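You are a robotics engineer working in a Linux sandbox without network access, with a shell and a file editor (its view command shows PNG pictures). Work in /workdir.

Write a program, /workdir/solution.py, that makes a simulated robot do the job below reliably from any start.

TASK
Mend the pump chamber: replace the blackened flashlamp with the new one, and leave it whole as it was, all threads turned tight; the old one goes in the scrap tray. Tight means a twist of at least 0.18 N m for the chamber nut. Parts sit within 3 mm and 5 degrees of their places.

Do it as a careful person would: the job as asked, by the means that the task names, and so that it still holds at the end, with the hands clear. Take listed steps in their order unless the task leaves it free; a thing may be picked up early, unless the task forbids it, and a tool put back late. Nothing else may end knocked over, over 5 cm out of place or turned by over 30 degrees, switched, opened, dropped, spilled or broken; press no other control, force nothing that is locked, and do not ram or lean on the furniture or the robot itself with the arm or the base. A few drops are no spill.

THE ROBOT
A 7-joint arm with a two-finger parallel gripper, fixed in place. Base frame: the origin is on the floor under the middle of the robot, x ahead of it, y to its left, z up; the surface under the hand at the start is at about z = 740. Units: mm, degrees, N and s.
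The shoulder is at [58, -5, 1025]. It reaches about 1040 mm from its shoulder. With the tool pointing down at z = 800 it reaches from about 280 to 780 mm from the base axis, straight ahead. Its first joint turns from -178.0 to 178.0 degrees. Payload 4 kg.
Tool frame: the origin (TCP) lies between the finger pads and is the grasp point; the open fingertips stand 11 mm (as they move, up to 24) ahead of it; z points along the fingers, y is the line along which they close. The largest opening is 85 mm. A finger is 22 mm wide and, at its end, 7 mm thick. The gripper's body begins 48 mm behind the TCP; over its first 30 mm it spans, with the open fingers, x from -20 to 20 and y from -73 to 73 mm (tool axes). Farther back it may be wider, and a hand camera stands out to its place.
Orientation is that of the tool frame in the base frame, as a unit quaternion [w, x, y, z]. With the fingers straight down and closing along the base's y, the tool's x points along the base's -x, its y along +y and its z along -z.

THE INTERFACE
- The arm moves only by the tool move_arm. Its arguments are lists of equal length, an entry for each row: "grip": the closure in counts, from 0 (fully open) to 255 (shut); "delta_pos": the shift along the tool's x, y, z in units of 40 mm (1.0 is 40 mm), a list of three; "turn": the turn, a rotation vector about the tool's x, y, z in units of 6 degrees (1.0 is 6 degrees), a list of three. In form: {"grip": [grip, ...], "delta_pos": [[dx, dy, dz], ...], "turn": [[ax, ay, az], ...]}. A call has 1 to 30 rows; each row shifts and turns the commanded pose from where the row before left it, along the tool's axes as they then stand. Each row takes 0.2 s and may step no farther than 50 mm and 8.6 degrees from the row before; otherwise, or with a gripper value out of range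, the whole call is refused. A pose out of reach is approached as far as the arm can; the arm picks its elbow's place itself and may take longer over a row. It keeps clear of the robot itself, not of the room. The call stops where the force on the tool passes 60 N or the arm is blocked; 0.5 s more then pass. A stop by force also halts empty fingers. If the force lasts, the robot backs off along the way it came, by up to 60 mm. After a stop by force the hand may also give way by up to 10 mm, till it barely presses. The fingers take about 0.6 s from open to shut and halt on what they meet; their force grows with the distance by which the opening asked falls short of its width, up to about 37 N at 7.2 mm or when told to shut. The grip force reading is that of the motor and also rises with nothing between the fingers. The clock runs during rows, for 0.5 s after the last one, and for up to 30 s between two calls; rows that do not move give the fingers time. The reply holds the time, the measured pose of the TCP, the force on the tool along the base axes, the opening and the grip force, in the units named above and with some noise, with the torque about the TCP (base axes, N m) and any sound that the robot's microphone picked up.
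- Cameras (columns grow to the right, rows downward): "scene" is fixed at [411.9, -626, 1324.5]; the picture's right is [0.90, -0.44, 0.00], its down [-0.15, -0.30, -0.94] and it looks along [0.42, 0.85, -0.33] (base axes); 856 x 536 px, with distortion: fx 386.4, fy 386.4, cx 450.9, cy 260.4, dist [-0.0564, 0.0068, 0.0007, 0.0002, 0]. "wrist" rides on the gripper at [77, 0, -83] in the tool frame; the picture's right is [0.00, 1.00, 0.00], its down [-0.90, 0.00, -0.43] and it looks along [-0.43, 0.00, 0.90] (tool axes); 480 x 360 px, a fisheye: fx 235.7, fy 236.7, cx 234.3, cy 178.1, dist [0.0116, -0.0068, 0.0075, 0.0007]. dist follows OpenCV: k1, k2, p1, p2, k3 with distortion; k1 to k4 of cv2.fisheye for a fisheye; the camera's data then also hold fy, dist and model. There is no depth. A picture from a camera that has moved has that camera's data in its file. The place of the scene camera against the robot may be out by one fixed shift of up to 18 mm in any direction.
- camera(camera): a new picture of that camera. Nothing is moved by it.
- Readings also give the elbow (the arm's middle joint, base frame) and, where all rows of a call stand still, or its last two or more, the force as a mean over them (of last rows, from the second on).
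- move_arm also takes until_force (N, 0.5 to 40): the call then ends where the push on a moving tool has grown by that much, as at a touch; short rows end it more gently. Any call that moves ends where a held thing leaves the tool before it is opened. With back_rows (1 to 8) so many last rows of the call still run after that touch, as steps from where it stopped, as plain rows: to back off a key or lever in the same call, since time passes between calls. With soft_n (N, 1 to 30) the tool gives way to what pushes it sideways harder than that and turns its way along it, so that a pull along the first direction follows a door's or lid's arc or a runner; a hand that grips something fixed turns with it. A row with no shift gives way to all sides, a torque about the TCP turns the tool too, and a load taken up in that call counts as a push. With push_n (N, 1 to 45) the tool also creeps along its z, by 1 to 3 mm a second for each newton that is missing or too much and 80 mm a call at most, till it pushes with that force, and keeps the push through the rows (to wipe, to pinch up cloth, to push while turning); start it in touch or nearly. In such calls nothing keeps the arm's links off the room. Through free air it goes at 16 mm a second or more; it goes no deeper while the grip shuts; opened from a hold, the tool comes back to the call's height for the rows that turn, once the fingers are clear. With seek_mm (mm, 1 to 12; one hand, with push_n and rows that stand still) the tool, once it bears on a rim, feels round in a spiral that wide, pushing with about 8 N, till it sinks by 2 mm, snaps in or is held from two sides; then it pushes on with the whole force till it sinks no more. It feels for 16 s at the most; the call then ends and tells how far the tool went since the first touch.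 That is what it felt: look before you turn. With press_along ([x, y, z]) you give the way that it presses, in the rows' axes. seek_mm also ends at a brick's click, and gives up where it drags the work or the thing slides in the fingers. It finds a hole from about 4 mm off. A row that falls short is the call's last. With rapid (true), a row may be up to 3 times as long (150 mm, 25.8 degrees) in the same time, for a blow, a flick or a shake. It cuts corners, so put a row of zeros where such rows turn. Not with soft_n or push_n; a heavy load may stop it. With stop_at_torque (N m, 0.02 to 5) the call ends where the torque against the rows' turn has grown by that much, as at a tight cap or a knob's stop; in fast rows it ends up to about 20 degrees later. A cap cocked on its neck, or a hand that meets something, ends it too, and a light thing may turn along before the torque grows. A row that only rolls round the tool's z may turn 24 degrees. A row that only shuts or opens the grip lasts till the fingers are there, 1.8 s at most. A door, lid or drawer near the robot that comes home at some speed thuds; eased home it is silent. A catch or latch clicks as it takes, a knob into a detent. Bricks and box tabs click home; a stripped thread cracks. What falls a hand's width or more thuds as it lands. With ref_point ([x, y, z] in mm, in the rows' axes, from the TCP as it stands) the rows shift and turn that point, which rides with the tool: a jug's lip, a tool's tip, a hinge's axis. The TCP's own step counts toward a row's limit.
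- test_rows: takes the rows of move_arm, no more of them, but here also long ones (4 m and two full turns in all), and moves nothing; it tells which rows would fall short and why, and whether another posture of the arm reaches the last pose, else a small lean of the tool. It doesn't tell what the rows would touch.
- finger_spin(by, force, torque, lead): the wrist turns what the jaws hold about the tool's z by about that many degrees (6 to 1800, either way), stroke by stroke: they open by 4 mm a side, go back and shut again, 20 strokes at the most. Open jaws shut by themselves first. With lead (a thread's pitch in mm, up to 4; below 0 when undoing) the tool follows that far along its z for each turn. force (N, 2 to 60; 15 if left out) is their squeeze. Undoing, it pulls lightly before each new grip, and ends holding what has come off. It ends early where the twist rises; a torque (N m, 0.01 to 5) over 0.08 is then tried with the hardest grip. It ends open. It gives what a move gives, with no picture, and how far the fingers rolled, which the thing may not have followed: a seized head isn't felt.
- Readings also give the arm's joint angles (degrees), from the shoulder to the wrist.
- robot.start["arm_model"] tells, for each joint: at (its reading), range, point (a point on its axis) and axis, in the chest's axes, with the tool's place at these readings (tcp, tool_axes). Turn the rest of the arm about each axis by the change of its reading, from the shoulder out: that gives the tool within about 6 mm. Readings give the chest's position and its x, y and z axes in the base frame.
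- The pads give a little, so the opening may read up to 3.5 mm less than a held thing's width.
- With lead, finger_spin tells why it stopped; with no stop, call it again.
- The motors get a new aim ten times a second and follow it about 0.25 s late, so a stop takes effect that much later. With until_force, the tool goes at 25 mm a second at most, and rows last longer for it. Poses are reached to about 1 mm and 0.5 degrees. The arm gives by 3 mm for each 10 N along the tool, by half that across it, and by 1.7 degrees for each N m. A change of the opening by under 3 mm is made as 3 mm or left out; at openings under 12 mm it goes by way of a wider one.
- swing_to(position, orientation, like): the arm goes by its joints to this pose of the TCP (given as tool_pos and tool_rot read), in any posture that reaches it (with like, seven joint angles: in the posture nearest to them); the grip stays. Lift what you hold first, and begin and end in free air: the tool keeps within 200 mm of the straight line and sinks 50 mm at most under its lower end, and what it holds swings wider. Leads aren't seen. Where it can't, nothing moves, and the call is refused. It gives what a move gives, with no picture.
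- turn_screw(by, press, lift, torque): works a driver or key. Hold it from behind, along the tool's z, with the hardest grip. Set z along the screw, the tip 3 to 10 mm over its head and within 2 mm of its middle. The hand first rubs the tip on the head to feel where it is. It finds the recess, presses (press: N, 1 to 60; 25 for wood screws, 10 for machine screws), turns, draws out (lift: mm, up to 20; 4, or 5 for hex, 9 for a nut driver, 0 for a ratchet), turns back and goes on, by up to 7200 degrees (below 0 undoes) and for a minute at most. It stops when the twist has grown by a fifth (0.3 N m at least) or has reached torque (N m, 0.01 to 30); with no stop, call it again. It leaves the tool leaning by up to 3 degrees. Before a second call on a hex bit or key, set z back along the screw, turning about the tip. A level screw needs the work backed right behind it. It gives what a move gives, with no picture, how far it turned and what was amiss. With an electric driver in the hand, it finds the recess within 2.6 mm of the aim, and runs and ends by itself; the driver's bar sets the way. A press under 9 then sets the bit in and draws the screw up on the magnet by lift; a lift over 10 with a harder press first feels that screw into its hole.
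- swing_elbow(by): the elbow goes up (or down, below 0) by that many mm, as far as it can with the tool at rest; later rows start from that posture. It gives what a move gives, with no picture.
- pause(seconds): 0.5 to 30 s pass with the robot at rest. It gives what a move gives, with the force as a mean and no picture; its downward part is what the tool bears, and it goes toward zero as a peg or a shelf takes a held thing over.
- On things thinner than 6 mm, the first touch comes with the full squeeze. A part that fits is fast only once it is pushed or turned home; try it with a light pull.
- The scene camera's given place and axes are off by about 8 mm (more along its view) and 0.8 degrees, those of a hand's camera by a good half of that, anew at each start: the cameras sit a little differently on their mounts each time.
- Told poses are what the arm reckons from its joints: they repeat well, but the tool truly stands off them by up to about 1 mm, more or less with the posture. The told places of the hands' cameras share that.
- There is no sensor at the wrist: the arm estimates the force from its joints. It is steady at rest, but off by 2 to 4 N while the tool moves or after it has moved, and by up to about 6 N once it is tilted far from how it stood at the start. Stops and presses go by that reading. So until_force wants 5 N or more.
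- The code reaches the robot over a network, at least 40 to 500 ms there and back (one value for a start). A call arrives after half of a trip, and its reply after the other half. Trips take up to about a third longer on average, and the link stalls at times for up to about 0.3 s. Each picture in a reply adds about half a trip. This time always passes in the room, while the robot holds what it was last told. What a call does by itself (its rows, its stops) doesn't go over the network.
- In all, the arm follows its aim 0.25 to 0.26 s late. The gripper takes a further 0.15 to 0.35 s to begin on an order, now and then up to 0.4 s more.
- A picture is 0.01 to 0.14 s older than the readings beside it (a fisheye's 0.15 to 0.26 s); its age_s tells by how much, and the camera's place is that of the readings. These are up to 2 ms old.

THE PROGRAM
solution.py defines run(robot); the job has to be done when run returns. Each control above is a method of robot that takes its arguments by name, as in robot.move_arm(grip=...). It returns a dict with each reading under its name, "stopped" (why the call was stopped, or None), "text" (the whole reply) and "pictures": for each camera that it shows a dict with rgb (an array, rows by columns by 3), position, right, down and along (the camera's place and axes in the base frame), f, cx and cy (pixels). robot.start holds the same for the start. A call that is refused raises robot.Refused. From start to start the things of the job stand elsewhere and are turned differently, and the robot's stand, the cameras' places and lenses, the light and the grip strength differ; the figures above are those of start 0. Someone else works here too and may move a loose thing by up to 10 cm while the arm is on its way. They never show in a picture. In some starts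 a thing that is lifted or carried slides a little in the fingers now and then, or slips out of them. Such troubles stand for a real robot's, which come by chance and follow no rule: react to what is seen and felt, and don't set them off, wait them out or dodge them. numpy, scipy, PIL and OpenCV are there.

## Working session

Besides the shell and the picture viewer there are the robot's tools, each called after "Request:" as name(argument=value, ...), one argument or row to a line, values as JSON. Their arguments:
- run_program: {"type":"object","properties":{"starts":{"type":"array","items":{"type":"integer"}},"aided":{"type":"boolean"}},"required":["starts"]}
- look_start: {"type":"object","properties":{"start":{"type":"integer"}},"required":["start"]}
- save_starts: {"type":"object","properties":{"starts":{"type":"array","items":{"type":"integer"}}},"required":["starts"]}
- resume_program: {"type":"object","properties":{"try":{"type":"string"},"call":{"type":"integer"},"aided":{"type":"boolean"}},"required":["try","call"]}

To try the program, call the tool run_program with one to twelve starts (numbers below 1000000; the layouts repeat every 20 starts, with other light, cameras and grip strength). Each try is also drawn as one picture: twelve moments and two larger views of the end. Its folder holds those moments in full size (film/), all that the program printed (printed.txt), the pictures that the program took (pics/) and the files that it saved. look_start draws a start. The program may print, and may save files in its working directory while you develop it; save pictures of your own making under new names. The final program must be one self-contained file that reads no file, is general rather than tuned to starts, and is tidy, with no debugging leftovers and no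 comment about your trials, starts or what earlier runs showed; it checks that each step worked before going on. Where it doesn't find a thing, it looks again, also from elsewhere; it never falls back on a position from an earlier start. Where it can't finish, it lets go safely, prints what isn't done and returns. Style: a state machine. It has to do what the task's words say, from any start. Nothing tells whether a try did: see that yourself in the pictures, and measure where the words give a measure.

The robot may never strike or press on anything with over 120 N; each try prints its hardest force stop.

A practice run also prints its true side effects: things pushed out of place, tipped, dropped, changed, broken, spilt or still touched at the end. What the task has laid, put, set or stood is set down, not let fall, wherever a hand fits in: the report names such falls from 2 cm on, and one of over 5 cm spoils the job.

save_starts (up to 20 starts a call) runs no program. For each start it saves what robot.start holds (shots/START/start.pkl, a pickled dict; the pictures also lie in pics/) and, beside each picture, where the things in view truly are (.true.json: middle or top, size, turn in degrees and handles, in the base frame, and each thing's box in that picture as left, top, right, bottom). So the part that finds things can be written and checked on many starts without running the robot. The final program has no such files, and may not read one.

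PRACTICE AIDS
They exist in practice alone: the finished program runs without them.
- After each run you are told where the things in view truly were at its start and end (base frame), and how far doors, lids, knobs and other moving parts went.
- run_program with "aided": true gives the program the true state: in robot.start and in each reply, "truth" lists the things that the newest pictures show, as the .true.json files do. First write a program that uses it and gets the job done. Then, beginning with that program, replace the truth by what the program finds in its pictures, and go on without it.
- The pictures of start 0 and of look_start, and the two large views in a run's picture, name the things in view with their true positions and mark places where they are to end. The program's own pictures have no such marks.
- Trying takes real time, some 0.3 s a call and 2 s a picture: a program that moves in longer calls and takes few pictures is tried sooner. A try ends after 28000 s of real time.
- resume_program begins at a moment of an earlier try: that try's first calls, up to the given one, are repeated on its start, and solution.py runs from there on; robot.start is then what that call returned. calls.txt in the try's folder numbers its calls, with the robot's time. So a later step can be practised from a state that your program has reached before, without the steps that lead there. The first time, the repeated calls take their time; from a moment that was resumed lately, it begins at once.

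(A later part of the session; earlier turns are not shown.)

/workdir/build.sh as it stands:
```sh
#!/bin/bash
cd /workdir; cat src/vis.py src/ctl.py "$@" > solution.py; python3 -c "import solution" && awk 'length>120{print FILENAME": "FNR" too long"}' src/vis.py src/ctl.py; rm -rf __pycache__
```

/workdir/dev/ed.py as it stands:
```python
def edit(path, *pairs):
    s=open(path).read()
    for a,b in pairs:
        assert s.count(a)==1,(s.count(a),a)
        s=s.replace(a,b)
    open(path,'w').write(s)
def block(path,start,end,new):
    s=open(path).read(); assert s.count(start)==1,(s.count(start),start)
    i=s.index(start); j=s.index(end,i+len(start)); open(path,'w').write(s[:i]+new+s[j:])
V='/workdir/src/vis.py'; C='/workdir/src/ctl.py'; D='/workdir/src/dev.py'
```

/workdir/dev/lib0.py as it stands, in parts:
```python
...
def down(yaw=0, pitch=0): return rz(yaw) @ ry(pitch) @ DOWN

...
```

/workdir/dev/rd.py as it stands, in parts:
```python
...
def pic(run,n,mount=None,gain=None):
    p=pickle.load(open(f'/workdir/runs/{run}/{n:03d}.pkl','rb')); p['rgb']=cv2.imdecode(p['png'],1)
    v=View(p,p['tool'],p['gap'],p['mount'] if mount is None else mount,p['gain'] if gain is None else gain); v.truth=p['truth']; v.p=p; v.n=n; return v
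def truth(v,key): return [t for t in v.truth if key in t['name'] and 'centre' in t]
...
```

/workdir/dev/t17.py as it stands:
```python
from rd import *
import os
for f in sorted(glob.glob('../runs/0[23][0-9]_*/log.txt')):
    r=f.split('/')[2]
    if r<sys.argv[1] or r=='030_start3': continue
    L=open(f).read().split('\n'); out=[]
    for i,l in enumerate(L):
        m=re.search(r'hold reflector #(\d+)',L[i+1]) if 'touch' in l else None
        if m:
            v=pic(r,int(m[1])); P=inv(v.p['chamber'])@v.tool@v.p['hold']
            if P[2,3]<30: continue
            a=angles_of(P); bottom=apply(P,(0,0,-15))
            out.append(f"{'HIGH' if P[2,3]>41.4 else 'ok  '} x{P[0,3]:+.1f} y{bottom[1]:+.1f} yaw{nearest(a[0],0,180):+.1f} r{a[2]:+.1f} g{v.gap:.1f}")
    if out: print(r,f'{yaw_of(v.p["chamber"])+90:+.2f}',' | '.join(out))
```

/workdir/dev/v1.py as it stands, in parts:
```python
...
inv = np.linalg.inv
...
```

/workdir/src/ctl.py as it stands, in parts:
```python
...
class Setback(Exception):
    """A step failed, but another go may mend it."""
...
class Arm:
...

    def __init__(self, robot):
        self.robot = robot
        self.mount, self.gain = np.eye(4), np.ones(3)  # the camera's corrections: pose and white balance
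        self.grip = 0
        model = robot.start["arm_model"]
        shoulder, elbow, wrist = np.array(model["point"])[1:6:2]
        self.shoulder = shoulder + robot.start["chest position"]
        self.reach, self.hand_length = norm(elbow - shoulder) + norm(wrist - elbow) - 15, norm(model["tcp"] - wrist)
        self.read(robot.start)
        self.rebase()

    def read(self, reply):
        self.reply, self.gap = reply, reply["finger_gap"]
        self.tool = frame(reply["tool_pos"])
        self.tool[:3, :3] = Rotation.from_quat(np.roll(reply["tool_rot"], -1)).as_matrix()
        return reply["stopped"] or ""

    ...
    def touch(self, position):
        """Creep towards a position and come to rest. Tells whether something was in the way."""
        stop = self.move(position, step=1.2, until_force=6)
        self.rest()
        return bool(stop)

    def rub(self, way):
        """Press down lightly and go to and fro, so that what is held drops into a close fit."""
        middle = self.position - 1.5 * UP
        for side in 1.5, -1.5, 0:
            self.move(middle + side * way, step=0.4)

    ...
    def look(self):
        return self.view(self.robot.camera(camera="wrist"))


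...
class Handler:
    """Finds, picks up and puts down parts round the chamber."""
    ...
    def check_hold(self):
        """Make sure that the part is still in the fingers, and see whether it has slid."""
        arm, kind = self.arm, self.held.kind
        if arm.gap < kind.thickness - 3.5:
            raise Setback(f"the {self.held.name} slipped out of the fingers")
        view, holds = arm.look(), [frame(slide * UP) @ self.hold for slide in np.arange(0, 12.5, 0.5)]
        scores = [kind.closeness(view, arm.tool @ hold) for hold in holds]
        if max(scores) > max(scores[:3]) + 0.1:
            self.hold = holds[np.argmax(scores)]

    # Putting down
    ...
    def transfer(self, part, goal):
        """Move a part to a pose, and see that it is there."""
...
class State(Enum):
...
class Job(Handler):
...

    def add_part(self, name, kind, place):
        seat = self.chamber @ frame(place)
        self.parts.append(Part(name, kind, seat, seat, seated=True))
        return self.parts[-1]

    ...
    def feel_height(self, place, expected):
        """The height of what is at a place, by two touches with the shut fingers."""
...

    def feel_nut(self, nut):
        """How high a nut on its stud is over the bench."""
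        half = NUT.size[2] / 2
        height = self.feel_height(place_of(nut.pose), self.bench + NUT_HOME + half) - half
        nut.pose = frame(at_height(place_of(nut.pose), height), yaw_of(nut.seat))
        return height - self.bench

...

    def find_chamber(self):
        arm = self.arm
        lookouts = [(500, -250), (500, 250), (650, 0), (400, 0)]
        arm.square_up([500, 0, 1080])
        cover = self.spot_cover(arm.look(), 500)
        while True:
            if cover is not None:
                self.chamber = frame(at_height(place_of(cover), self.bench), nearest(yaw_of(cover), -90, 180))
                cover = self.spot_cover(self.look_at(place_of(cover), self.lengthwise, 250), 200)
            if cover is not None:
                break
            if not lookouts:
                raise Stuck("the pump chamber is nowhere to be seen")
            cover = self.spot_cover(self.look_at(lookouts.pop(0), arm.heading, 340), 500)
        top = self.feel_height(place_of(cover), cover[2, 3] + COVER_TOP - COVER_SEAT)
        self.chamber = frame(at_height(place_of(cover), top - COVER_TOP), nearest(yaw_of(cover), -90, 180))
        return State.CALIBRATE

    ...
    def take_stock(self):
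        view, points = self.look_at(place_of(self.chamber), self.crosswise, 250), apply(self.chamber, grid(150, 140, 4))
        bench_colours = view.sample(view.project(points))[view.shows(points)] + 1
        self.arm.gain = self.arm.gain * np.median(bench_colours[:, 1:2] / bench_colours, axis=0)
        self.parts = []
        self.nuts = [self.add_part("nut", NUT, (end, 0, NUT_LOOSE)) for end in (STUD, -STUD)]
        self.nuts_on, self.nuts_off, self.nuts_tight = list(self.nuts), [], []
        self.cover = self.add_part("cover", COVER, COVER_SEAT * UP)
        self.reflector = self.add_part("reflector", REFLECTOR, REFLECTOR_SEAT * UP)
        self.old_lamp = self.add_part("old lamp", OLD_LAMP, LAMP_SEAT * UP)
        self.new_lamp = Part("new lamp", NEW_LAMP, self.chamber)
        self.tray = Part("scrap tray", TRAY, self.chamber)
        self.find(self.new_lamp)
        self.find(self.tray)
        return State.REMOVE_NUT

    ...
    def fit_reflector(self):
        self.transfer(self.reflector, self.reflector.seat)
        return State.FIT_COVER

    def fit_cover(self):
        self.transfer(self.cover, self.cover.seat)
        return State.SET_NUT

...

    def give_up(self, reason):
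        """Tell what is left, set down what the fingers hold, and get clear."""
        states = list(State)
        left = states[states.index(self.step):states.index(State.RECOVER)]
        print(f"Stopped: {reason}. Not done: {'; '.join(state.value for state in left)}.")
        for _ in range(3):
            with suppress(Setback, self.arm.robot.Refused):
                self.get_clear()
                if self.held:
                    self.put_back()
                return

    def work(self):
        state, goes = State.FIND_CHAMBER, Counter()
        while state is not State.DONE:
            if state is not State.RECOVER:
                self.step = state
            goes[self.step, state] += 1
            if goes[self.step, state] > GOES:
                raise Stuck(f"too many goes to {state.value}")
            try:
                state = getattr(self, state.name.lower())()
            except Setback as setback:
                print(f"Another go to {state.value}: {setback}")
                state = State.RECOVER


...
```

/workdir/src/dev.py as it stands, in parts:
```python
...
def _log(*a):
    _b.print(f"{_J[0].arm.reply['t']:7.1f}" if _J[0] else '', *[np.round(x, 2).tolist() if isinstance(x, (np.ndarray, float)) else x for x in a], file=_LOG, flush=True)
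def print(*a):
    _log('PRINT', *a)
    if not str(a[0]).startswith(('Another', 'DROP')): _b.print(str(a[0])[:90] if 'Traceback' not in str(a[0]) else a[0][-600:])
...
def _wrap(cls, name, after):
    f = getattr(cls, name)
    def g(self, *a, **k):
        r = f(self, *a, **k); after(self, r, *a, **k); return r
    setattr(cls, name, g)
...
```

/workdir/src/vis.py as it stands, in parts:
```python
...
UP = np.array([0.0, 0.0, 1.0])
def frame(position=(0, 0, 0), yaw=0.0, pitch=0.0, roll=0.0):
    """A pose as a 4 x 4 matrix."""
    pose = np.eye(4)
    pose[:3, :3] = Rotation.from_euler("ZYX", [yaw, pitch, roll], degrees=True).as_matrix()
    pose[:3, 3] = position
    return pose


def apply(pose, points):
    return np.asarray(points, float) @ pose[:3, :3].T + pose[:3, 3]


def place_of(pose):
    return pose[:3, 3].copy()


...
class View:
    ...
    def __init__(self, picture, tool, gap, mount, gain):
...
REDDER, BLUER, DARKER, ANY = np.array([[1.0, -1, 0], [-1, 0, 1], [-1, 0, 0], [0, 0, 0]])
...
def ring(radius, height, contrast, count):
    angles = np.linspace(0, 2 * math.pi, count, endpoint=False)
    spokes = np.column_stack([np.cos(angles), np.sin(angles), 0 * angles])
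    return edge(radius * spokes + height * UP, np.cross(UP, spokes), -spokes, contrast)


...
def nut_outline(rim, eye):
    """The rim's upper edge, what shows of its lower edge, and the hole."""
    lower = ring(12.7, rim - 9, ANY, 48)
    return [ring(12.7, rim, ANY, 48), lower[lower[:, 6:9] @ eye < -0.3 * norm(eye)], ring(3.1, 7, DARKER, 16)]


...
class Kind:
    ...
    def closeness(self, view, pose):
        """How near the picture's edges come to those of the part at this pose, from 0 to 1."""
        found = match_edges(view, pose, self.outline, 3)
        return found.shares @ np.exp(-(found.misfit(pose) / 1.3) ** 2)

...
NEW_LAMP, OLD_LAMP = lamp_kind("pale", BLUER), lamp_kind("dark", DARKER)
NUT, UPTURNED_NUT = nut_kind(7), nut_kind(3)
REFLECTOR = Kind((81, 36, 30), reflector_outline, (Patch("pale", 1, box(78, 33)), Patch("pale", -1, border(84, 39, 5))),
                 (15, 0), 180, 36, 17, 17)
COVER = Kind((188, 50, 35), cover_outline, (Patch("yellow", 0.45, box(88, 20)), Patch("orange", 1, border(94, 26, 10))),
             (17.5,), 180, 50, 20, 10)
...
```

View /workdir/v/a.png

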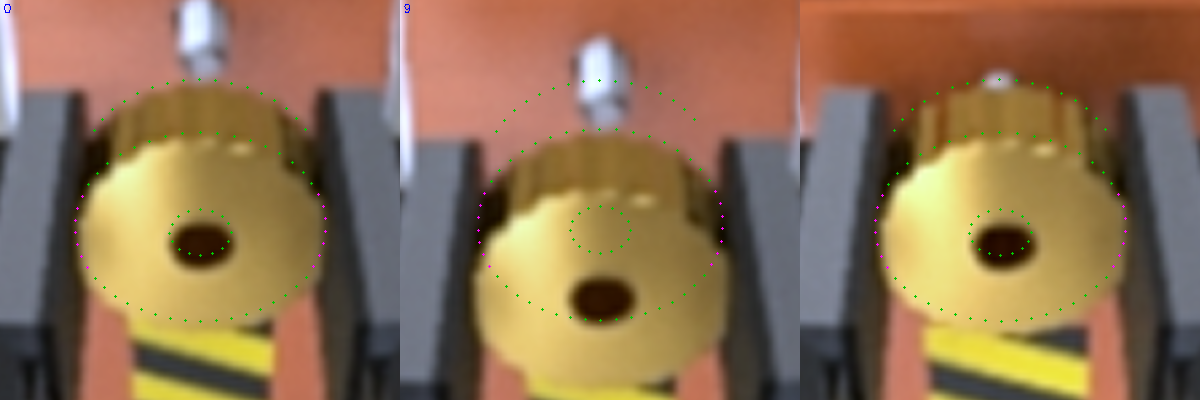

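```bash
cd /workdir/dev && python3 - <<'E'
from ed import *
block(V,'def nut_outline(rim, eye):','def reflector_outline','''def nut_outline(rim, eye):
    """The rim's upper edge with what shows of its lower edge, and the hole."""
    upper, lower = ring(12.7, rim, ANY, 48), ring(12.7, rim - 9.7, ANY, 48)
    return [np.vstack([upper, lower[lower[:, 6:9] @ eye < -0.3 * norm(eye)]]), ring(3.1, 7, DARKER, 16)]


''')
E
cat > t18.py <<'E'
# slide detector for all kinds, searching both ways
from rd import *
import collections
K={'nut':(NUT,'nut'),'cover':(COVER,'chamber cover'),'reflector':(REFLECTOR,'refl'),'old lamp':(OLD_LAMP,'black'),'new lamp':(NEW_LAMP,'new')}
H=collections.defaultdict(list)
for f in sorted(glob.glob('../runs/0[23][037]_*/log.txt')):
    r=f.split('/')[2]
    if r<'023': continue
    L=open(f).read()
    for name,n in re.findall(r'hold ([a-z ]+) #(\d+)',L):
        kind,key=K[name]
        v=pic(r,int(n)); T=truth(v,key)
        if not T: continue
        t=min(T,key=lambda t:norm(t['centre']-place_of(v.tool))); loc=apply(inv(v.tool),t['centre'])
        if t['tilt']>20 or norm(loc[:2])>4: continue
        h0=v.p['hold'].copy(); s=np.arange(-5,12.5,.5)
        sc=np.array([kind.closeness(v,v.tool@frame(x*UP)@h0) for x in s]); near=abs(s)<=1
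        sl=s[sc.argmax()] if sc.max()>sc[near].max()+.1 else 0
        e=h0[2,3]+sl-loc[2]; H[name].append((e,sl,sc.max()))
        if abs(e)>2.2 or sl: print(r,name,n,'slide',sl,'err',round(e,1),'score',sc.max().round(2),sc[near].max().round(2),loc)
for k in H: a=np.array(H[k]); print('held',k,len(a),'err',a[:,0].mean().round(2),a[:,0].std().round(2),'score',np.sort(a[:,2])[:4],np.median(a[:,2]))
E
time python3 t18.py
```

```text
023_start12 new lamp 61 slide 0 err 4.9 score 0.63 0.63 [-1.28  0.13 18.19]
023_start14 nut 40 slide 2.0 err -0.9 score 0.93 0.58 [-0.9   0.94 22.9 ]
023_start16 nut 19 slide 1.5 err 0.5 score 0.86 0.73 [ 1.27  0.19 20.99]
023_start18 nut 18 slide 3.0 err 1.2 score 0.88 0.27 [ 0.38  0.16 21.8 ]
023_start18 nut 19 slide 2.0 err 0.9 score 0.9 0.73 [ 0.  -0.1 23. ]
023_start18 nut 20 slide 3.5 err -1.4 score 0.94 0.18 [ 0.  -0.2 27.4]
023_start18 cover 42 slide 4.0 err 0.1 score 0.96 0.29 [ 0.27  0.2  23.2 ]
023_start18 new lamp 65 slide 0 err 4.7 score 0.76 0.76 [ 0.03  0.38 18.3 ]
023_start18 new lamp 66 slide 0 err 4.4 score 0.57 0.53 [-0.18 -0.52 18.6 ]
023_start18 new lamp 67 slide 0 err 4.6 score 0.69 0.69 [ 0.23  0.38 18.4 ]
023_start18 new lamp 68 slide 0 err 4.4 score 0.56 0.53 [-0.07 -0.18 18.6 ]
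023_start18 new lamp 69 slide 0 err 4.6 score 0.7 0.7 [ 0.23  0.17 18.4 ]
023_start18 new lamp 70 slide 0 err 4.4 score 0.61 0.61 [ 0.23 -0.43 18.6 ]
023_start18 new lamp 71 slide 0 err 4.5 score 0.72 0.7 [-0.02 -0.33 18.5 ]
023_start18 new lamp 72 slide 0 err 4.1 score 0.39 0.36 [ 0.19  0.37 18.9 ]
023_start18 new lamp 73 slide 0 err 4.8 score 0.68 0.67 [-0.5 -0.3 18.2]
023_start18 new lamp 74 slide 0 err 4.7 score 0.6 0.52 [ 0.5 -0.1 18.3]
023_start18 new lamp 75 slide -5.0 err 9.4 score 0.44 0.34 [-0.45 -0.1  18.8 ]
023_start18 reflector 81 slide 3.5 err 1.4 score 0.84 0.42 [ 0.55 -0.2  19.3 ]
023_start19 new lamp 59 slide -3.5 err -4.5 score 0.72 0.26 [-0.13  0.07 17.8 ]
023_start19 new lamp 60 slide 0 err -4.4 score 0.6 0.6 [-0.6 -0.2 18.2]
023_start19 new lamp 61 slide 0 err -4.5 score 0.74 0.74 [-0.63 -0.27 18.3 ]
023_start19 new lamp 62 slide 0 err -4.8 score 0.57 0.57 [-0.73  0.24 18.6 ]
023_start19 new lamp 63 slide 0 err -4.6 score 0.7 0.7 [-0.08 -0.17 18.4 ]
023_start19 new lamp 64 slide 0 err -5.1 score 0.54 0.54 [-0.27 -0.07 18.9 ]
023_start19 new lamp 65 slide 0 err -4.6 score 0.69 0.69 [-0.63  0.22 18.4 ]
023_start19 new lamp 66 slide 0 err -4.1 score 0.6 0.6 [ 0.28 -0.48 17.9 ]
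023_start19 new lamp 67 slide 0 err -4.2 score 0.65 0.65 [ 0.17 -0.32 18.  ]
023_start19 new lamp 68 slide 0 err -4.3 score 0.49 0.49 [ 0.15 -0.6  18.1 ]
023_start19 new lamp 69 slide 0 err -4.6 score 0.7 0.7 [-0.6   0.05 18.4 ]
023_start19 new lamp 70 slide 0 err -4.5 score 0.51 0.51 [-0.48 -0.62 18.3 ]
023_start19 new lamp 71 slide 0 err -4.4 score 0.65 0.65 [-0.38 -0.32 18.2 ]
023_start19 new lamp 72 slide 0 err -4.3 score 0.53 0.53 [-0.67 -0.22 18.1 ]
023_start19 new lamp 73 slide 0 err -4.0 score 0.73 0.73 [-0.6  -0.55 17.8 ]
023_start19 new lamp 76 slide 0 err -4.0 score 0.73 0.73 [-0.67 -0.17 17.8 ]
023_start19 new lamp 77 slide 0 err -4.2 score 0.63 0.63 [-0.7   0.46 18.  ]
023_start19 new lamp 78 slide 0 err -3.0 score 0.82 0.82 [-0.22 -0.38 17.8 ]
023_start19 new lamp 79 slide 0 err -3.0 score 0.86 0.86 [-0.1  -0.55 17.8 ]
023_start19 new lamp 80 slide 0 err -3.0 score 0.53 0.53 [-0.38 -0.37 17.8 ]
023_start19 new lamp 81 slide 0 err -3.2 score 0.53 0.53 [ 0.09 -0.2  17.2 ]
023_start19 new lamp 82 slide 0 err -2.8 score 0.6 0.6 [ 0.25 -0.   17.8 ]
023_start19 new lamp 83 slide 0 err -2.7 score 0.75 0.75 [-0.63  0.17 17.7 ]
023_start19 new lamp 84 slide 0 err -2.6 score 0.58 0.58 [-0.83  0.22 17.6 ]
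023_start19 new lamp 85 slide 0 err -2.5 score 0.71 0.71 [-0.15  0.5  17.5 ]
023_start19 new lamp 86 slide 0 err -2.4 score 0.57 0.57 [-0.15 -0.5  17.4 ]
023_start19 new lamp 87 slide 0 err -3.3 score 0.74 0.74 [-0.38  0.22 18.  ]
023_start19 new lamp 88 slide 0 err -3.1 score 0.65 0.65 [-0.38 -0.08 17.8 ]
023_start19 new lamp 89 slide 0 err -2.9 score 0.67 0.67 [-0.73 -0.22 17.6 ]
023_start19 new lamp 90 slide 0 err -2.6 score 0.62 0.62 [-0.62  0.38 17.3 ]
023_start19 new lamp 91 slide 0 err -3.0 score 0.74 0.74 [-0.5  0.1 17.7]
023_start19 new lamp 92 slide 0 err -3.3 score 0.56 0.56 [-0.7 -0.  18. ]
023_start19 new lamp 93 slide 0 err -3.1 score 0.7 0.7 [-0.15 -0.6  17.8 ]
023_start19 new lamp 94 slide 0 err -3.0 score 0.56 0.56 [ 0.05 -0.3  17.7 ]
023_start19 new lamp 95 slide 0 err -2.9 score 0.78 0.78 [-0.02  0.08 17.6 ]
023_start19 new lamp 98 slide 0 err -2.3 score 0.66 0.66 [-0.7   0.57 17.  ]
023_start19 new lamp 99 slide 0 err -2.9 score 0.83 0.83 [-0.6   0.01 17.6 ]
023_start19 new lamp 100 slide 0 err -3.0 score 0.84 0.84 [-0.55  0.05 17.7 ]
023_start19 new lamp 101 slide 0 err -3.3 score 0.85 0.85 [-0.23  0.13 18.  ]
023_start19 new lamp 102 slide 0 err -3.2 score 0.54 0.54 [ 0.1  0.3 17.9]
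023_start19 new lamp 103 slide 0 err -2.4 score 0.64 0.63 [ 0.02  0.13 17.1 ]
023_start19 new lamp 104 slide 0 err -3.7 score 0.57 0.57 [ 0.22 -0.57 16.6 ]
023_start19 new lamp 105 slide 0 err -4.4 score 0.66 0.66 [-0.1  -0.15 17.3 ]
023_start19 new lamp 106 slide 0 err -4.5 score 0.61 0.61 [ 0.08 -0.02 17.  ]
023_start19 new lamp 107 slide 0 err -4.9 score 0.78 0.78 [-0.6   0.25 17.4 ]
023_start19 new lamp 108 slide 0 err -4.9 score 0.63 0.63 [-0.03  0.28 17.4 ]
023_start19 new lamp 109 slide 0 err -4.5 score 0.74 0.74 [-0.4  -0.35 17.  ]
023_start19 new lamp 110 slide 0 err -4.3 score 0.6 0.6 [-0.47 -0.33 16.8 ]
023_start19 new lamp 111 slide 0 err -4.5 score 0.72 0.72 [-0.03 -0.63 17.  ]
023_start19 new lamp 112 slide 0 err -4.3 score 0.62 0.62 [ 0.13  0.17 16.8 ]
023_start19 new lamp 113 slide 0 err -4.4 score 0.71 0.71 [-0.5  -0.35 16.9 ]
023_start19 new lamp 114 slide 0 err -5.1 score 0.5 0.5 [-0.3  -0.25 17.6 ]
023_start19 new lamp 115 slide 0 err -4.4 score 0.75 0.75 [ 0.02  0.23 16.9 ]
023_start19 new lamp 116 slide 0 err -4.3 score 0.57 0.57 [-0.1  -0.65 16.8 ]
023_start19 new lamp 117 slide 0 err -4.5 score 0.65 0.58 [-0.4   0.05 17.  ]
023_start20 nut 18 slide 2.5 err 0.4 score 0.87 0.32 [ 0.34 -0.06 22.1 ]
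023_start24 old lamp 52 slide 0 err 3.5 score 0.59 0.59 [ 0.94 -0.38 19.  ]
023_start28 cover 48 slide 5.5 err 0.5 score 0.89 0.22 [-0.37 -0.2  23.6 ]
030_start28 cover 40 slide 3.5 err -0.5 score 0.88 0.5 [-0.23  0.93 24.2 ]
030_start28 nut 109 slide -2.0 err -0.4 score 0.88 0.68 [ 0.13  0.02 16.4 ]
030_start28 nut 110 slide 0 err 10.6 score 0.37 0.37 [-0.06  1.02 16.4 ]
030_start30 reflector 56 slide 5.5 err 0.2 score 0.6 0.22 [ 1.73  0.19 23.6 ]
030_start30 cover 115 slide 4.5 err 0.1 score 0.78 0.22 [-0.34  0.26 24.8 ]
held nut 261 err -0.29 0.92 score [0.37 0.64 0.7  0.71] 0.8733007793293129
held cover 132 err 0.13 0.49 score [0.54 0.57 0.59 0.62] 0.8702633863322905
held reflector 151 err 0.09 0.51 score [0.47 0.47 0.48 0.48] 0.7312687635169561
held old lamp 54 err 0.07 0.69 score [0.47 0.57 0.59 0.6 ] 0.759415521406879
held new lamp 114 err -1.3 2.89 score [0.39 0.44 0.49 0.49] 0.631811812118973
real	0m31.765s
user	0m30.797s
sys	0m0.337s
```

```bash
cd /workdir/dev && python3 - <<'E'
from ed import *
edit(C,('''        view, holds = arm.look(), [frame(slide * UP) @ self.hold for slide in np.arange(0, 12.5, 0.5)]
        scores = [kind.closeness(view, arm.tool @ hold) for hold in holds]
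        if max(scores) > max(scores[:3]) + 0.1:
            self.hold = holds[np.argmax(scores)]
''','''        view, slides = arm.look(), np.arange(-3, 12.5, 0.5)
        scores = np.array([kind.closeness(view, arm.tool @ frame(slide * UP) @ self.hold) for slide in slides])
        if scores.max() > scores[slides <= 1].max() + 0.1:
            self.hold = frame(slides[scores.argmax()] * UP) @ self.hold
'''),
('''see whether it has slid."""''','''see whether it has slid down."""'''),
('''    def add_part(self, name, kind, place):''','''    def __init__(self, robot):
        super().__init__(robot)
        self.step = State.FIND_CHAMBER  # the state to go on with after a recovery
        self.cover = self.reflector = self.old_lamp = self.new_lamp = self.tray = None
        self.nuts, self.nuts_on, self.nuts_off, self.nuts_tight = [], [], [], []

    # Means

    def add_part(self, name, kind, place):'''),
('''        self.nuts_on, self.nuts_off, self.nuts_tight = list(self.nuts), [], []
''','''        self.nuts_on = list(self.nuts)
'''),
('''    def feel_nut(self, nut):''','''    def refit(self, part):
        """Put a part back in its seat, and feel that it is right down."""
        self.transfer(part, part.seat)
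        top = part.seat[2, 3] + part.kind.size[2] / 2
        if self.feel_height(place_of(part.seat), top) > top + 1.5:
            self.at_hand = part
            raise Setback(f"the {part.name} stands too high")

    def feel_nut(self, nut):'''),
('''        self.transfer(self.reflector, self.reflector.seat)
''','''        self.refit(self.reflector)
'''),
('''        self.transfer(self.cover, self.cover.seat)
''','''        self.refit(self.cover)
'''),
('''    def find_chamber(self):''','''    # States

    def find_chamber(self):'''),
('''    def give_up(self, reason):''','''    # The machine

    def give_up(self, reason):'''),
('''        state, goes = State.FIND_CHAMBER, Counter()''','''        state, goes = self.step, Counter()'''),
)
E
cd /workdir; cat > src/rubtest.py <<'E'


# practice only: rub every seated part once, to see that it does no harm
_lower0 = Handler.lower
def _lower1(s, goal):
    r = _lower0(s, goal)
    if r and goal is s.held.seat and int(s.chamber[0, 3]) % 2:
        s.arm.rub(goal[:3, 1]); _log('RUBTEST', s.held.name, s.arm.reply['ft_force']); s.arm.touch(s.arm.position - 10 * UP); s.check_hold()
    return r
Handler.lower = _lower1
_wrap(Arm, 'rub', lambda s, r, *a: _log('rub', s.reply['ft_force'], place_of(s.tool)))
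E
./build.sh src/dev.py src/rubtest.py
```

```text
(no output)
```

Request:
run_program(
  starts=[41,42,43,44,45,46,47,48,49,50,51,52],
  aided=true,
)

```text
start 41: the program ran to its end; ended at 1541 s after 445 calls; force stops 0; side effects: none; picture: runs/032_start41/film.png
truly, at the start (base frame, mm): new flashlamp middle [486.0, -323.0, 746.0], turned 136.0 degrees; chamber cover middle [490.0, -20.0, 783.0], turned -90.0 degrees; chamber nut middle [490.0, 61.0, 808.0], turned -90.0 degrees; chamber nut middle [490.0, -101.0, 808.0], turned -90.0 degrees; scrap tray top [581.0, 213.0, 744.0], turned -119.0 degrees; pump chamber leaflet middle [778.0, -122.0, 873.0], turned -90.0 degrees; scrap tray middle [581.0, 213.0, 751.0], turned -119.0 degrees
truly, at the end (base frame, mm): chamber cover middle [491.0, -20.0, 783.0], turned -90.0 degrees; chamber nut middle [490.0, 61.0, 808.0], turned 63.0 degrees; chamber nut middle [490.0, -101.0, 808.0], turned 22.0 degrees; blackened flashlamp middle [581.0, 213.0, 750.0], turned -119.0 degrees; scrap tray top [581.0, 213.0, 744.0], turned -119.0 degrees; scrap tray middle [581.0, 213.0, 751.0], turned -119.0 degrees; pump chamber leaflet middle [778.0, -122.0, 873.0], turned -90.0 degrees
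The new lamp is in, the chamber is shut and tight, and the old lamp is in the scrap tray.

start 42: the program ran to its end; ended at 1592 s after 456 calls; force stops 0; side effects: none; picture: runs/032_start42/film.png
truly, at the start (base frame, mm): new flashlamp middle [585.0, -15.0, 746.0], turned 114.0 degrees; chamber cover middle [490.0, -20.0, 783.0], turned -90.0 degrees; chamber nut middle [490.0, 61.0, 808.0], turned -90.0 degrees; chamber nut middle [490.0, -101.0, 808.0], turned -90.0 degrees; scrap tray top [573.0, 225.0, 744.0], turned -107.0 degrees; scrap tray middle [573.0, 225.0, 751.0], turned -107.0 degrees; pump chamber leaflet middle [782.0, -125.0, 873.0], turned -92.0 degrees
truly, at the end (base frame, mm): chamber cover middle [489.0, -20.0, 783.0], turned -90.0 degrees; chamber nut middle [490.0, 61.0, 808.0], turned 62.0 degrees; chamber nut middle [490.0, -101.0, 808.0], turned 22.0 degrees; blackened flashlamp middle [571.0, 225.0, 750.0], turned -107.0 degrees; scrap tray top [573.0, 225.0, 744.0], turned -107.0 degrees; scrap tray middle [573.0, 225.0, 751.0], turned -107.0 degrees; pump chamber leaflet middle [782.0, -125.0, 873.0], turned -92.0 degrees
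The new lamp is in, the chamber is shut and tight, and the old lamp is in the scrap tray.

start 43: the program ran to its end; ended at 1598 s after 424 calls; force stops 0; side effects: none; picture: runs/032_start43/film.png
truly, at the start (base frame, mm): new flashlamp middle [497.0, -231.0, 746.0], turned -63.0 degrees; chamber cover middle [540.0, -20.0, 783.0], turned -90.0 degrees; chamber nut middle [540.0, 61.0, 808.0], turned -90.0 degrees; chamber nut middle [540.0, -101.0, 808.0], turned -90.0 degrees; scrap tray top [659.0, 249.0, 744.0], turned -94.0 degrees
truly, at the end (base frame, mm): chamber cover middle [540.0, -20.0, 783.0], turned -90.0 degrees; chamber nut middle [540.0, 61.0, 808.0], turned 41.0 degrees; chamber nut middle [540.0, -101.0, 808.0], turned 2.0 degrees; blackened flashlamp middle [661.0, 249.0, 750.0], turned -94.0 degrees; scrap tray top [659.0, 249.0, 744.0], turned -94.0 degrees; pump chamber leaflet middle [841.0, -131.0, 873.0], turned -91.0 degrees; scrap tray middle [659.0, 249.0, 751.0], turned -94.0 degrees
The new lamp is in, the chamber is shut and tight, and the old lamp is in the scrap tray.

start 44: the program ran to its end; ended at 1628 s after 438 calls; force stops 0; side effects: none; picture: runs/032_start44/film.png
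truly, at the start (base frame, mm): new flashlamp middle [518.0, -173.0, 746.0], turned -1.0 degrees; chamber cover middle [490.0, -20.0, 783.0], turned -90.0 degrees; chamber nut middle [490.0, 61.0, 808.0], turned -90.0 degrees; chamber nut middle [490.0, -101.0, 808.0], turned -90.0 degrees; scrap tray top [602.0, 165.0, 744.0], turned -73.0 degrees
truly, at the end (base frame, mm): chamber cover middle [491.0, -21.0, 783.0], turned -90.0 degrees; chamber nut middle [490.0, 61.0, 808.0], turned 62.0 degrees; chamber nut middle [490.0, -101.0, 808.0], turned 109.0 degrees; blackened flashlamp middle [601.0, 163.0, 750.0], turned -73.0 degrees; scrap tray top [602.0, 165.0, 744.0], turned -73.0 degrees; scrap tray middle [602.0, 165.0, 751.0], turned -73.0 degrees; pump chamber leaflet middle [804.0, -133.0, 873.0], turned -84.0 degrees
The new lamp is in, the chamber is shut and tight, and the old lamp is in the scrap tray.

start 45: the program ran to its end; ended at 1821 s after 492 calls; force stops 0; side effects: none; picture: runs/032_start45/film.png
truly, at the start (base frame, mm): new flashlamp middle [619.0, -120.0, 746.0], turned 58.0 degrees; chamber cover middle [540.0, 30.0, 783.0], turned -90.0 degrees; chamber nut middle [540.0, 111.0, 808.0], turned -90.0 degrees; chamber nut middle [540.0, -51.0, 808.0], turned -90.0 degrees; scrap tray top [564.0, 305.0, 744.0], turned -54.0 degrees
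truly, at the end (base frame, mm): chamber cover middle [540.0, 30.0, 783.0], turned -90.0 degrees; chamber nut middle [540.0, 111.0, 808.0], turned 13.0 degrees; chamber nut middle [540.0, -51.0, 808.0], turned 20.0 degrees; blackened flashlamp middle [565.0, 307.0, 750.0], turned -54.0 degrees; scrap tray top [564.0, 305.0, 744.0], turned -54.0 degrees; pump chamber leaflet middle [813.0, -85.0, 873.0], turned -87.0 degrees; scrap tray middle [564.0, 305.0, 751.0], turned -54.0 degrees
The new lamp is in, the chamber is shut and tight, and the old lamp is in the scrap tray.

start 46: the program ran to its end; ended at 1663 s after 455 calls; force stops 0; side effects: none; picture: runs/032_start46/film.png
truly, at the start (base frame, mm): new flashlamp middle [517.0, -149.0, 746.0], turned -116.0 degrees; chamber cover middle [590.0, 30.0, 783.0], turned -90.0 degrees; chamber nut middle [590.0, 111.0, 808.0], turned -90.0 degrees; chamber nut middle [590.0, -51.0, 808.0], turned -90.0 degrees; scrap tray top [657.0, 263.0, 744.0], turned -126.0 degrees; yellow lens cap middle [495.0, 442.0, 746.0], turned -90.0 degrees; scrap tray middle [657.0, 263.0, 751.0], turned -126.0 degrees; blue lens cap middle [559.0, 442.0, 746.0], turned -90.0 degrees
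truly, at the end (base frame, mm): chamber cover middle [590.0, 30.0, 783.0], turned -90.0 degrees; chamber nut middle [590.0, 111.0, 808.0], turned -17.0 degrees; chamber nut middle [590.0, -51.0, 808.0], turned -77.0 degrees; blackened flashlamp middle [660.0, 262.0, 750.0], turned -126.0 degrees; scrap tray top [657.0, 263.0, 744.0], turned -126.0 degrees; scrap tray middle [657.0, 263.0, 751.0], turned -126.0 degrees; pump chamber leaflet middle [868.0, -83.0, 873.0], turned -86.0 degrees
The new lamp is in, the chamber is shut and tight, and the old lamp is in the scrap tray.

start 47: the program ran to its end; ended at 1590 s after 475 calls; force stops 0; side effects: none; picture: runs/032_start47/film.png
truly, at the start (base frame, mm): new flashlamp middle [494.0, -199.0, 746.0], turned 80.0 degrees; chamber cover middle [540.0, -20.0, 783.0], turned -90.0 degrees; chamber nut middle [540.0, 61.0, 808.0], turned -90.0 degrees; chamber nut middle [540.0, -101.0, 808.0], turned -90.0 degrees; scrap tray top [645.0, 229.0, 744.0], turned -98.0 degrees; pump chamber leaflet middle [827.0, -137.0, 873.0], turned -92.0 degrees
truly, at the end (base frame, mm): chamber cover middle [539.0, -20.0, 783.0], turned -90.0 degrees; chamber nut middle [540.0, 61.0, 808.0], turned 40.0 degrees; chamber nut middle [540.0, -101.0, 808.0], turned -5.0 degrees; blackened flashlamp middle [645.0, 229.0, 750.0], turned -98.0 degrees; scrap tray top [645.0, 229.0, 744.0], turned -98.0 degrees; scrap tray middle [645.0, 229.0, 751.0], turned -98.0 degrees; pump chamber leaflet middle [827.0, -137.0, 873.0], turned -92.0 degrees
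The new lamp is in, the chamber is shut and tight, and the old lamp is in the scrap tray.

start 48: the program ran to its end; ended at 1606 s after 446 calls; force stops 0; side effects: none; picture: runs/032_start48/film.png
truly, at the start (base frame, mm): new flashlamp middle [650.0, 23.0, 746.0], turned 147.0 degrees; chamber cover middle [540.0, 80.0, 783.0], turned -90.0 degrees; chamber nut middle [540.0, 161.0, 808.0], turned -90.0 degrees; chamber nut middle [540.0, -1.0, 808.0], turned -90.0 degrees; scrap tray top [624.0, 354.0, 744.0], turned -83.0 degrees
truly, at the end (base frame, mm): chamber cover middle [539.0, 80.0, 783.0], turned -90.0 degrees; chamber nut middle [540.0, 161.0, 808.0], turned 63.0 degrees; chamber nut middle [540.0, -1.0, 808.0], turned 43.0 degrees; blackened flashlamp middle [622.0, 354.0, 750.0], turned -82.0 degrees; scrap tray top [624.0, 354.0, 744.0], turned -83.0 degrees; scrap tray middle [624.0, 354.0, 751.0], turned -83.0 degrees; pump chamber leaflet middle [845.0, -32.0, 873.0], turned -90.0 degrees
The new lamp is in, the chamber is shut and tight, and the old lamp is in the scrap tray.

start 49: the program ran to its end; ended at 1574 s after 454 calls; force stops 0; side effects: none; picture: runs/032_start49/film.png
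truly, at the start (base frame, mm): new flashlamp middle [672.0, 54.0, 746.0], turned -77.0 degrees; chamber cover middle [540.0, 80.0, 783.0], turned -90.0 degrees; chamber nut middle [540.0, 161.0, 808.0], turned -90.0 degrees; chamber nut middle [540.0, -1.0, 808.0], turned -90.0 degrees; scrap tray top [604.0, 312.0, 744.0], turned -122.0 degrees; yellow lens cap middle [445.0, 492.0, 746.0], turned -90.0 degrees; blue lens cap middle [509.0, 492.0, 746.0], turned -90.0 degrees; scrap tray middle [604.0, 312.0, 751.0], turned -122.0 degrees; red lens cap middle [573.0, 492.0, 746.0], turned -90.0 degrees
truly, at the end (base frame, mm): chamber cover middle [541.0, 80.0, 783.0], turned -90.0 degrees; chamber nut middle [540.0, 161.0, 808.0], turned 63.0 degrees; chamber nut middle [540.0, -1.0, 808.0], turned 42.0 degrees; blackened flashlamp middle [604.0, 312.0, 750.0], turned -122.0 degrees; scrap tray top [604.0, 312.0, 744.0], turned -122.0 degrees; scrap tray middle [604.0, 312.0, 751.0], turned -122.0 degrees; pump chamber leaflet middle [820.0, -26.0, 873.0], turned -87.0 degrees
The new lamp is in, the chamber is shut and tight, and the old lamp is in the scrap tray.

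start 50: the program ran to its end; ended at 1542 s after 455 calls; force stops 0; side effects: none; picture: runs/032_start50/film.png
truly, at the start (base frame, mm): new flashlamp middle [631.0, -120.0, 746.0], turned -136.0 degrees; chamber cover middle [540.0, -20.0, 783.0], turned -90.0 degrees; chamber nut middle [540.0, 61.0, 808.0], turned -90.0 degrees; chamber nut middle [540.0, -101.0, 808.0], turned -90.0 degrees; scrap tray top [658.0, 264.0, 744.0], turned -72.0 degrees; pump chamber leaflet middle [860.0, -133.0, 873.0], turned -88.0 degrees
truly, at the end (base frame, mm): chamber cover middle [539.0, -20.0, 783.0], turned -90.0 degrees; chamber nut middle [540.0, 61.0, 808.0], turned 42.0 degrees; chamber nut middle [540.0, -101.0, 808.0], turned 2.0 degrees; blackened flashlamp middle [656.0, 262.0, 750.0], turned -72.0 degrees; scrap tray top [658.0, 264.0, 744.0], turned -72.0 degrees; scrap tray middle [658.0, 264.0, 751.0], turned -72.0 degrees; pump chamber leaflet middle [860.0, -133.0, 873.0], turned -88.0 degrees
The new lamp is in, the chamber is shut and tight, and the old lamp is in the scrap tray.

start 51: the program ran to its end; ended at 1701 s after 452 calls; force stops 0; side effects: none; picture: runs/032_start51/film.png
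truly, at the start (base frame, mm): new flashlamp middle [652.0, -266.0, 746.0], turned 116.0 degrees; chamber cover middle [640.0, -70.0, 783.0], turned -90.0 degrees; chamber nut middle [640.0, 11.0, 808.0], turned -90.0 degrees; chamber nut middle [640.0, -151.0, 808.0], turned -90.0 degrees; scrap tray top [755.0, 207.0, 744.0], turned -75.0 degrees
truly, at the end (base frame, mm): chamber cover middle [641.0, -70.0, 783.0], turned -90.0 degrees; chamber nut middle [640.0, 11.0, 808.0], turned -79.0 degrees; chamber nut middle [640.0, -151.0, 808.0], turned 41.0 degrees; blackened flashlamp middle [756.0, 208.0, 750.0], turned -75.0 degrees; scrap tray top [755.0, 207.0, 744.0], turned -75.0 degrees; pump chamber leaflet middle [941.0, -174.0, 873.0], turned -90.0 degrees; scrap tray middle [755.0, 207.0, 751.0], turned -75.0 degrees
The new lamp is in, the chamber is shut and tight, and the old lamp is in the scrap tray.

start 52: the program ran to its end; ended at 1701 s after 445 calls; force stops 0; side effects: none; picture: runs/032_start52/film.png
truly, at the start (base frame, mm): new flashlamp middle [661.0, -85.0, 746.0], turned 175.0 degrees; chamber cover middle [540.0, -70.0, 783.0], turned -90.0 degrees; chamber nut middle [540.0, 11.0, 808.0], turned -90.0 degrees; chamber nut middle [540.0, -151.0, 808.0], turned -90.0 degrees; scrap tray top [638.0, 200.0, 744.0], turned -68.0 degrees; yellow lens cap middle [445.0, 342.0, 746.0], turned -90.0 degrees; blue lens cap middle [509.0, 342.0, 746.0], turned -90.0 degrees; red lens cap middle [573.0, 342.0, 746.0], turned -90.0 degrees; scrap tray middle [638.0, 200.0, 751.0], turned -68.0 degrees; purple lens cap middle [637.0, 342.0, 746.0], turned -90.0 degrees
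truly, at the end (base frame, mm): chamber cover middle [540.0, -70.0, 783.0], turned -90.0 degrees; chamber nut middle [540.0, 11.0, 808.0], turned 42.0 degrees; chamber nut middle [540.0, -151.0, 808.0], turned 2.0 degrees; blackened flashlamp middle [636.0, 199.0, 750.0], turned -68.0 degrees; scrap tray top [638.0, 200.0, 744.0], turned -68.0 degrees; scrap tray middle [638.0, 200.0, 751.0], turned -68.0 degrees; pump chamber leaflet middle [844.0, -181.0, 873.0], turned -89.0 degrees
The new lamp is in, the chamber is shut and tight, and the old lamp is in the scrap tray.
```

```bash
cd /workdir; for d in runs/032_*; do echo "== $d"; grep -E "PRINT|SOUND|STOP" $d/log.txt | grep -v "come off" | cut -c1-150 | awk '{ $1=""; print}' | sort | uniq -c; echo "felt: $(grep felt $d/log.txt | awk '{printf "%s ",$4}')"; echo "wring: $(grep -E 'wring|tighten ' $d/log.txt | awk '{ if ($2=="tighten") printf "%s | ",$3; else printf "%s",(/torque grew/?"T":(/stop_at/?"m":"."))}')"; echo "lower: $(grep -E ' lower | rub ' $d/log.txt | awk '{ if ($2=="rub") printf "rub "; else printf "%s:%s ",$3,$NF}')"; done; cd dev; python3 t17.py 032 | tail -30
```

```text
== runs/032_start41
      1  PRINT Another go to put back the reflector: the reflector is no longer between the fingers
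      1  PRINT The new lamp is in, the chamber is shut and tight, and the old lamp is in the scrap tray.
      2  STOP the twist at the wrist rose to the torque asked for
felt: 60.9 75.0 75.0 53.9 61.0 75.0 75.0 
wring: .m..True | .m..True | 
lower: nut:0.7 nut:0.0 cover:-0.0 reflector:-0.1 old:-0.2 new:-0.5 reflector:0.2 cover:-0.1 nut:0.1 nut:0.1 
== runs/032_start42
      1  PRINT The new lamp is in, the chamber is shut and tight, and the old lamp is in the scrap tray.
      1  STOP the twist at the wrist rose to the torque asked for
felt: 61.0 74.8 74.9 54.0 60.8 74.9 74.9 
wring: .m..True | .m..True | 
lower: nut:-1.2 nut:-0.5 cover:-0.0 reflector:0.1 old:-0.2 new:-0.2 rub reflector:0.3 rub cover:-0.1 rub nut:-0.1 rub nut:-0.3 rub 
== runs/032_start43
      1  PRINT The new lamp is in, the chamber is shut and tight, and the old lamp is in the scrap tray.
      3  STOP the twist at the wrist rose to the torque asked for
felt: 60.9 74.8 74.9 53.9 61.0 75.0 74.9 
wring: .m..True | .m..True | 
lower: nut:-0.5 nut:0.4 cover:0.3 reflector:-0.4 old:-0.2 new:-0.1 reflector:0.2 cover:0.3 nut:0.2 nut:0.6 
== runs/032_start44
      1  PRINT The new lamp is in, the chamber is shut and tight, and the old lamp is in the scrap tray.
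      3  STOP the twist at the wrist rose to the torque asked for
felt: 60.5 75.1 74.8 53.9 60.9 75.0 74.9 
wring: .m..True | .m..True | 
lower: nut:0.4 nut:0.2 cover:-0.2 reflector:-0.1 old:0.0 new:0.21 reflector:-0.1 cover:-0.1 nut:-0.2 nut:0.11 
== runs/032_start45
      1  PRINT Another go to take off the nuts: stopped in row 4: the held thing left the tool; the commanded pose is now the measured one
      1  PRINT The new lamp is in, the chamber is shut and tight, and the old lamp is in the scrap tray.
      1  STOP stopped in row 4: the held thing left the tool; the commanded pose is now the measured one
      1  STOP the twist at the wrist rose to the torque asked for
felt: 60.7 75.0 75.0 81.1 54.1 61.2 75.0 75.1 
wring: .m..True | .m..True | 
lower: nut:-1.3 nut:0.4 cover:-0.2 reflector:0.2 old:0.0 new:-0.1 rub reflector:0.1 rub cover:-0.2 rub nut:0.2 rub nut:0.4 rub 
== runs/032_start46
      1  PRINT The new lamp is in, the chamber is shut and tight, and the old lamp is in the scrap tray.
      1  STOP it turns too hard, or the strokes slip, at about 0.43 N m
      2  STOP the twist at the wrist rose to the torque asked for
felt: 61.1 74.8 74.7 53.9 60.8 74.7 74.8 
wring: .m..True | .m..True | 
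lower: nut:0.8 nut:0.9 cover:0.1 reflector:0.0 old:0.1 new:0.0 rub reflector:0.0 cover:0.0 nut:-0.0 nut:-0.2 
== runs/032_start47
      1  PRINT Another go to put back the reflector: the reflector is no longer between the fingers
      1  PRINT The new lamp is in, the chamber is shut and tight, and the old lamp is in the scrap tray.
      3  STOP the twist at the wrist rose to the torque asked for
felt: 60.9 74.9 74.9 53.8 60.9 74.9 74.8 
wring: .m..True | .m..True | 
lower: nut:-0.9 nut:-1.0 cover:0.2 reflector:-0.0 old:-0.4 new:0.1 rub reflector:0.1 rub cover:-0.0 rub nut:-0.5 rub nut:0.1 rub 
== runs/032_start48
      1  PRINT Another go to put back the reflector: stopped in row 6: the held thing left the tool; the commanded pose is now the measured one
      1  PRINT The new lamp is in, the chamber is shut and tight, and the old lamp is in the scrap tray.
      1  STOP stopped in row 6: the held thing left the tool; the commanded pose is now the measured one
      3  STOP the twist at the wrist rose to the torque asked for
felt: 60.9 75.1 74.9 53.9 61.0 74.8 74.8 
wring: .m..True | .m..True | 
lower: nut:-0.3 nut:-0.8 cover:-0.3 reflector:-0.2 old:0.1 new:0.1 reflector:0.1 cover:0.1 nut:-0.1 nut:-0.2 
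== runs/032_start49
      1  PRINT Another go to put back the cover: stopped in row 6: the held thing left the tool; the commanded pose is now the measured one
      1  PRINT The new lamp is in, the chamber is shut and tight, and the old lamp is in the scrap tray.
      1  STOP stopped in row 6: the held thing left the tool; the commanded pose is now the measured one
      7  STOP the twist at the wrist rose to the torque asked for
felt: 60.5 75.0 75.0 54.3 61.1 75.2 75.1 
wring: .m..True | .m..True | 
lower: nut:-0.2 nut:-0.9 cover:0.1 reflector:-0.0 old:-0.5 new:0.0 reflector:0.0 cover:-0.1 nut:0.1 nut:-0.1 
== runs/032_start50
      1  PRINT The new lamp is in, the chamber is shut and tight, and the old lamp is in the scrap tray.
      3  STOP the twist at the wrist rose to the torque asked for
felt: 61.0 74.9 75.0 54.0 61.0 75.0 75.0 
wring: .m..True | .m..True | 
lower: nut:-0.3 nut:-2.0 cover:-0.1 reflector:-0.1 old:0.2 new:-0.2 rub reflector:0.0 rub cover:-0.1 rub nut:-0.5 rub nut:-0.0 rub 
== runs/032_start51
      1  PRINT The new lamp is in, the chamber is shut and tight, and the old lamp is in the scrap tray.
      1  STOP it turns too hard, or the strokes slip, at about 0.45 N m
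      6  STOP the twist at the wrist rose to the torque asked for
felt: 61.4 75.0 74.8 54.1 61.1 75.2 75.0 
wring: .m..True | .m..True | 
lower: nut:0.7 nut:1.1 cover:-0.2 reflector:-0.2 old:-0.18 new:-0.1 reflector:0.6 cover:0.1 nut:-0.3 nut:-0.11 
== runs/032_start52
      1  PRINT Another go to put back the cover: the cover is no longer between the fingers
      1  PRINT The new lamp is in, the chamber is shut and tight, and the old lamp is in the scrap tray.
      3  STOP the twist at the wrist rose to the torque asked for
felt: 60.8 75.0 75.0 54.0 61.0 74.9 75.1 
wring: .m..True | .m..True | 
lower: nut:1.0 nut:0.8 cover:0.2 reflector:0.6 old:-0.3 new:-0.1 reflector:0.0 cover:-0.3 nut:-0.2 nut:-0.4 
032_start41 -0.08 ok   x+0.2 y+0.2 yaw-0.0 r-0.0 g36.0
032_start42 +0.12 ok   x-0.1 y+0.1 yaw-0.1 r-0.0 g36.0 | ok   x-0.1 y-0.0 yaw-0.1 r-0.0 g36.0
032_start43 -0.05 ok   x-0.2 y+0.4 yaw+0.2 r-0.1 g35.9
032_start44 -0.03 ok   x+0.2 y+0.3 yaw+0.0 r-0.0 g36.0
032_start45 -0.03 ok   x-0.4 y+0.2 yaw-0.1 r-0.1 g36.0 | ok   x-0.4 y-0.4 yaw+0.0 r+0.1 g36.0
032_start46 +0.04 HIGH x-0.2 y+0.6 yaw-0.2 r+0.1 g36.0 | ok   x-0.2 y+0.4 yaw-0.2 r+0.1 g36.0
032_start47 +0.10 ok   x-0.2 y+0.4 yaw+0.1 r-0.0 g35.9 | ok   x-0.3 y-0.5 yaw+0.1 r-0.0 g35.9
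032_start48 -0.06 ok   x+0.5 y+0.6 yaw-0.0 r-0.1 g36.1
032_start49 -0.05 ok   x+0.4 y-0.3 yaw+0.2 r+0.1 g36.1
032_start50 -0.10 ok   x-0.2 y+0.4 yaw+0.1 r-0.0 g36.0 | ok   x-0.3 y+0.4 yaw+0.1 r-0.0 g36.0
032_start51 -0.05 ok   x+0.7 y-0.1 yaw+0.4 r-0.2 g36.0
032_start52 -0.01 ok   x+0.3 y+0.5 yaw+0.2 r+0.2 g36.0
```

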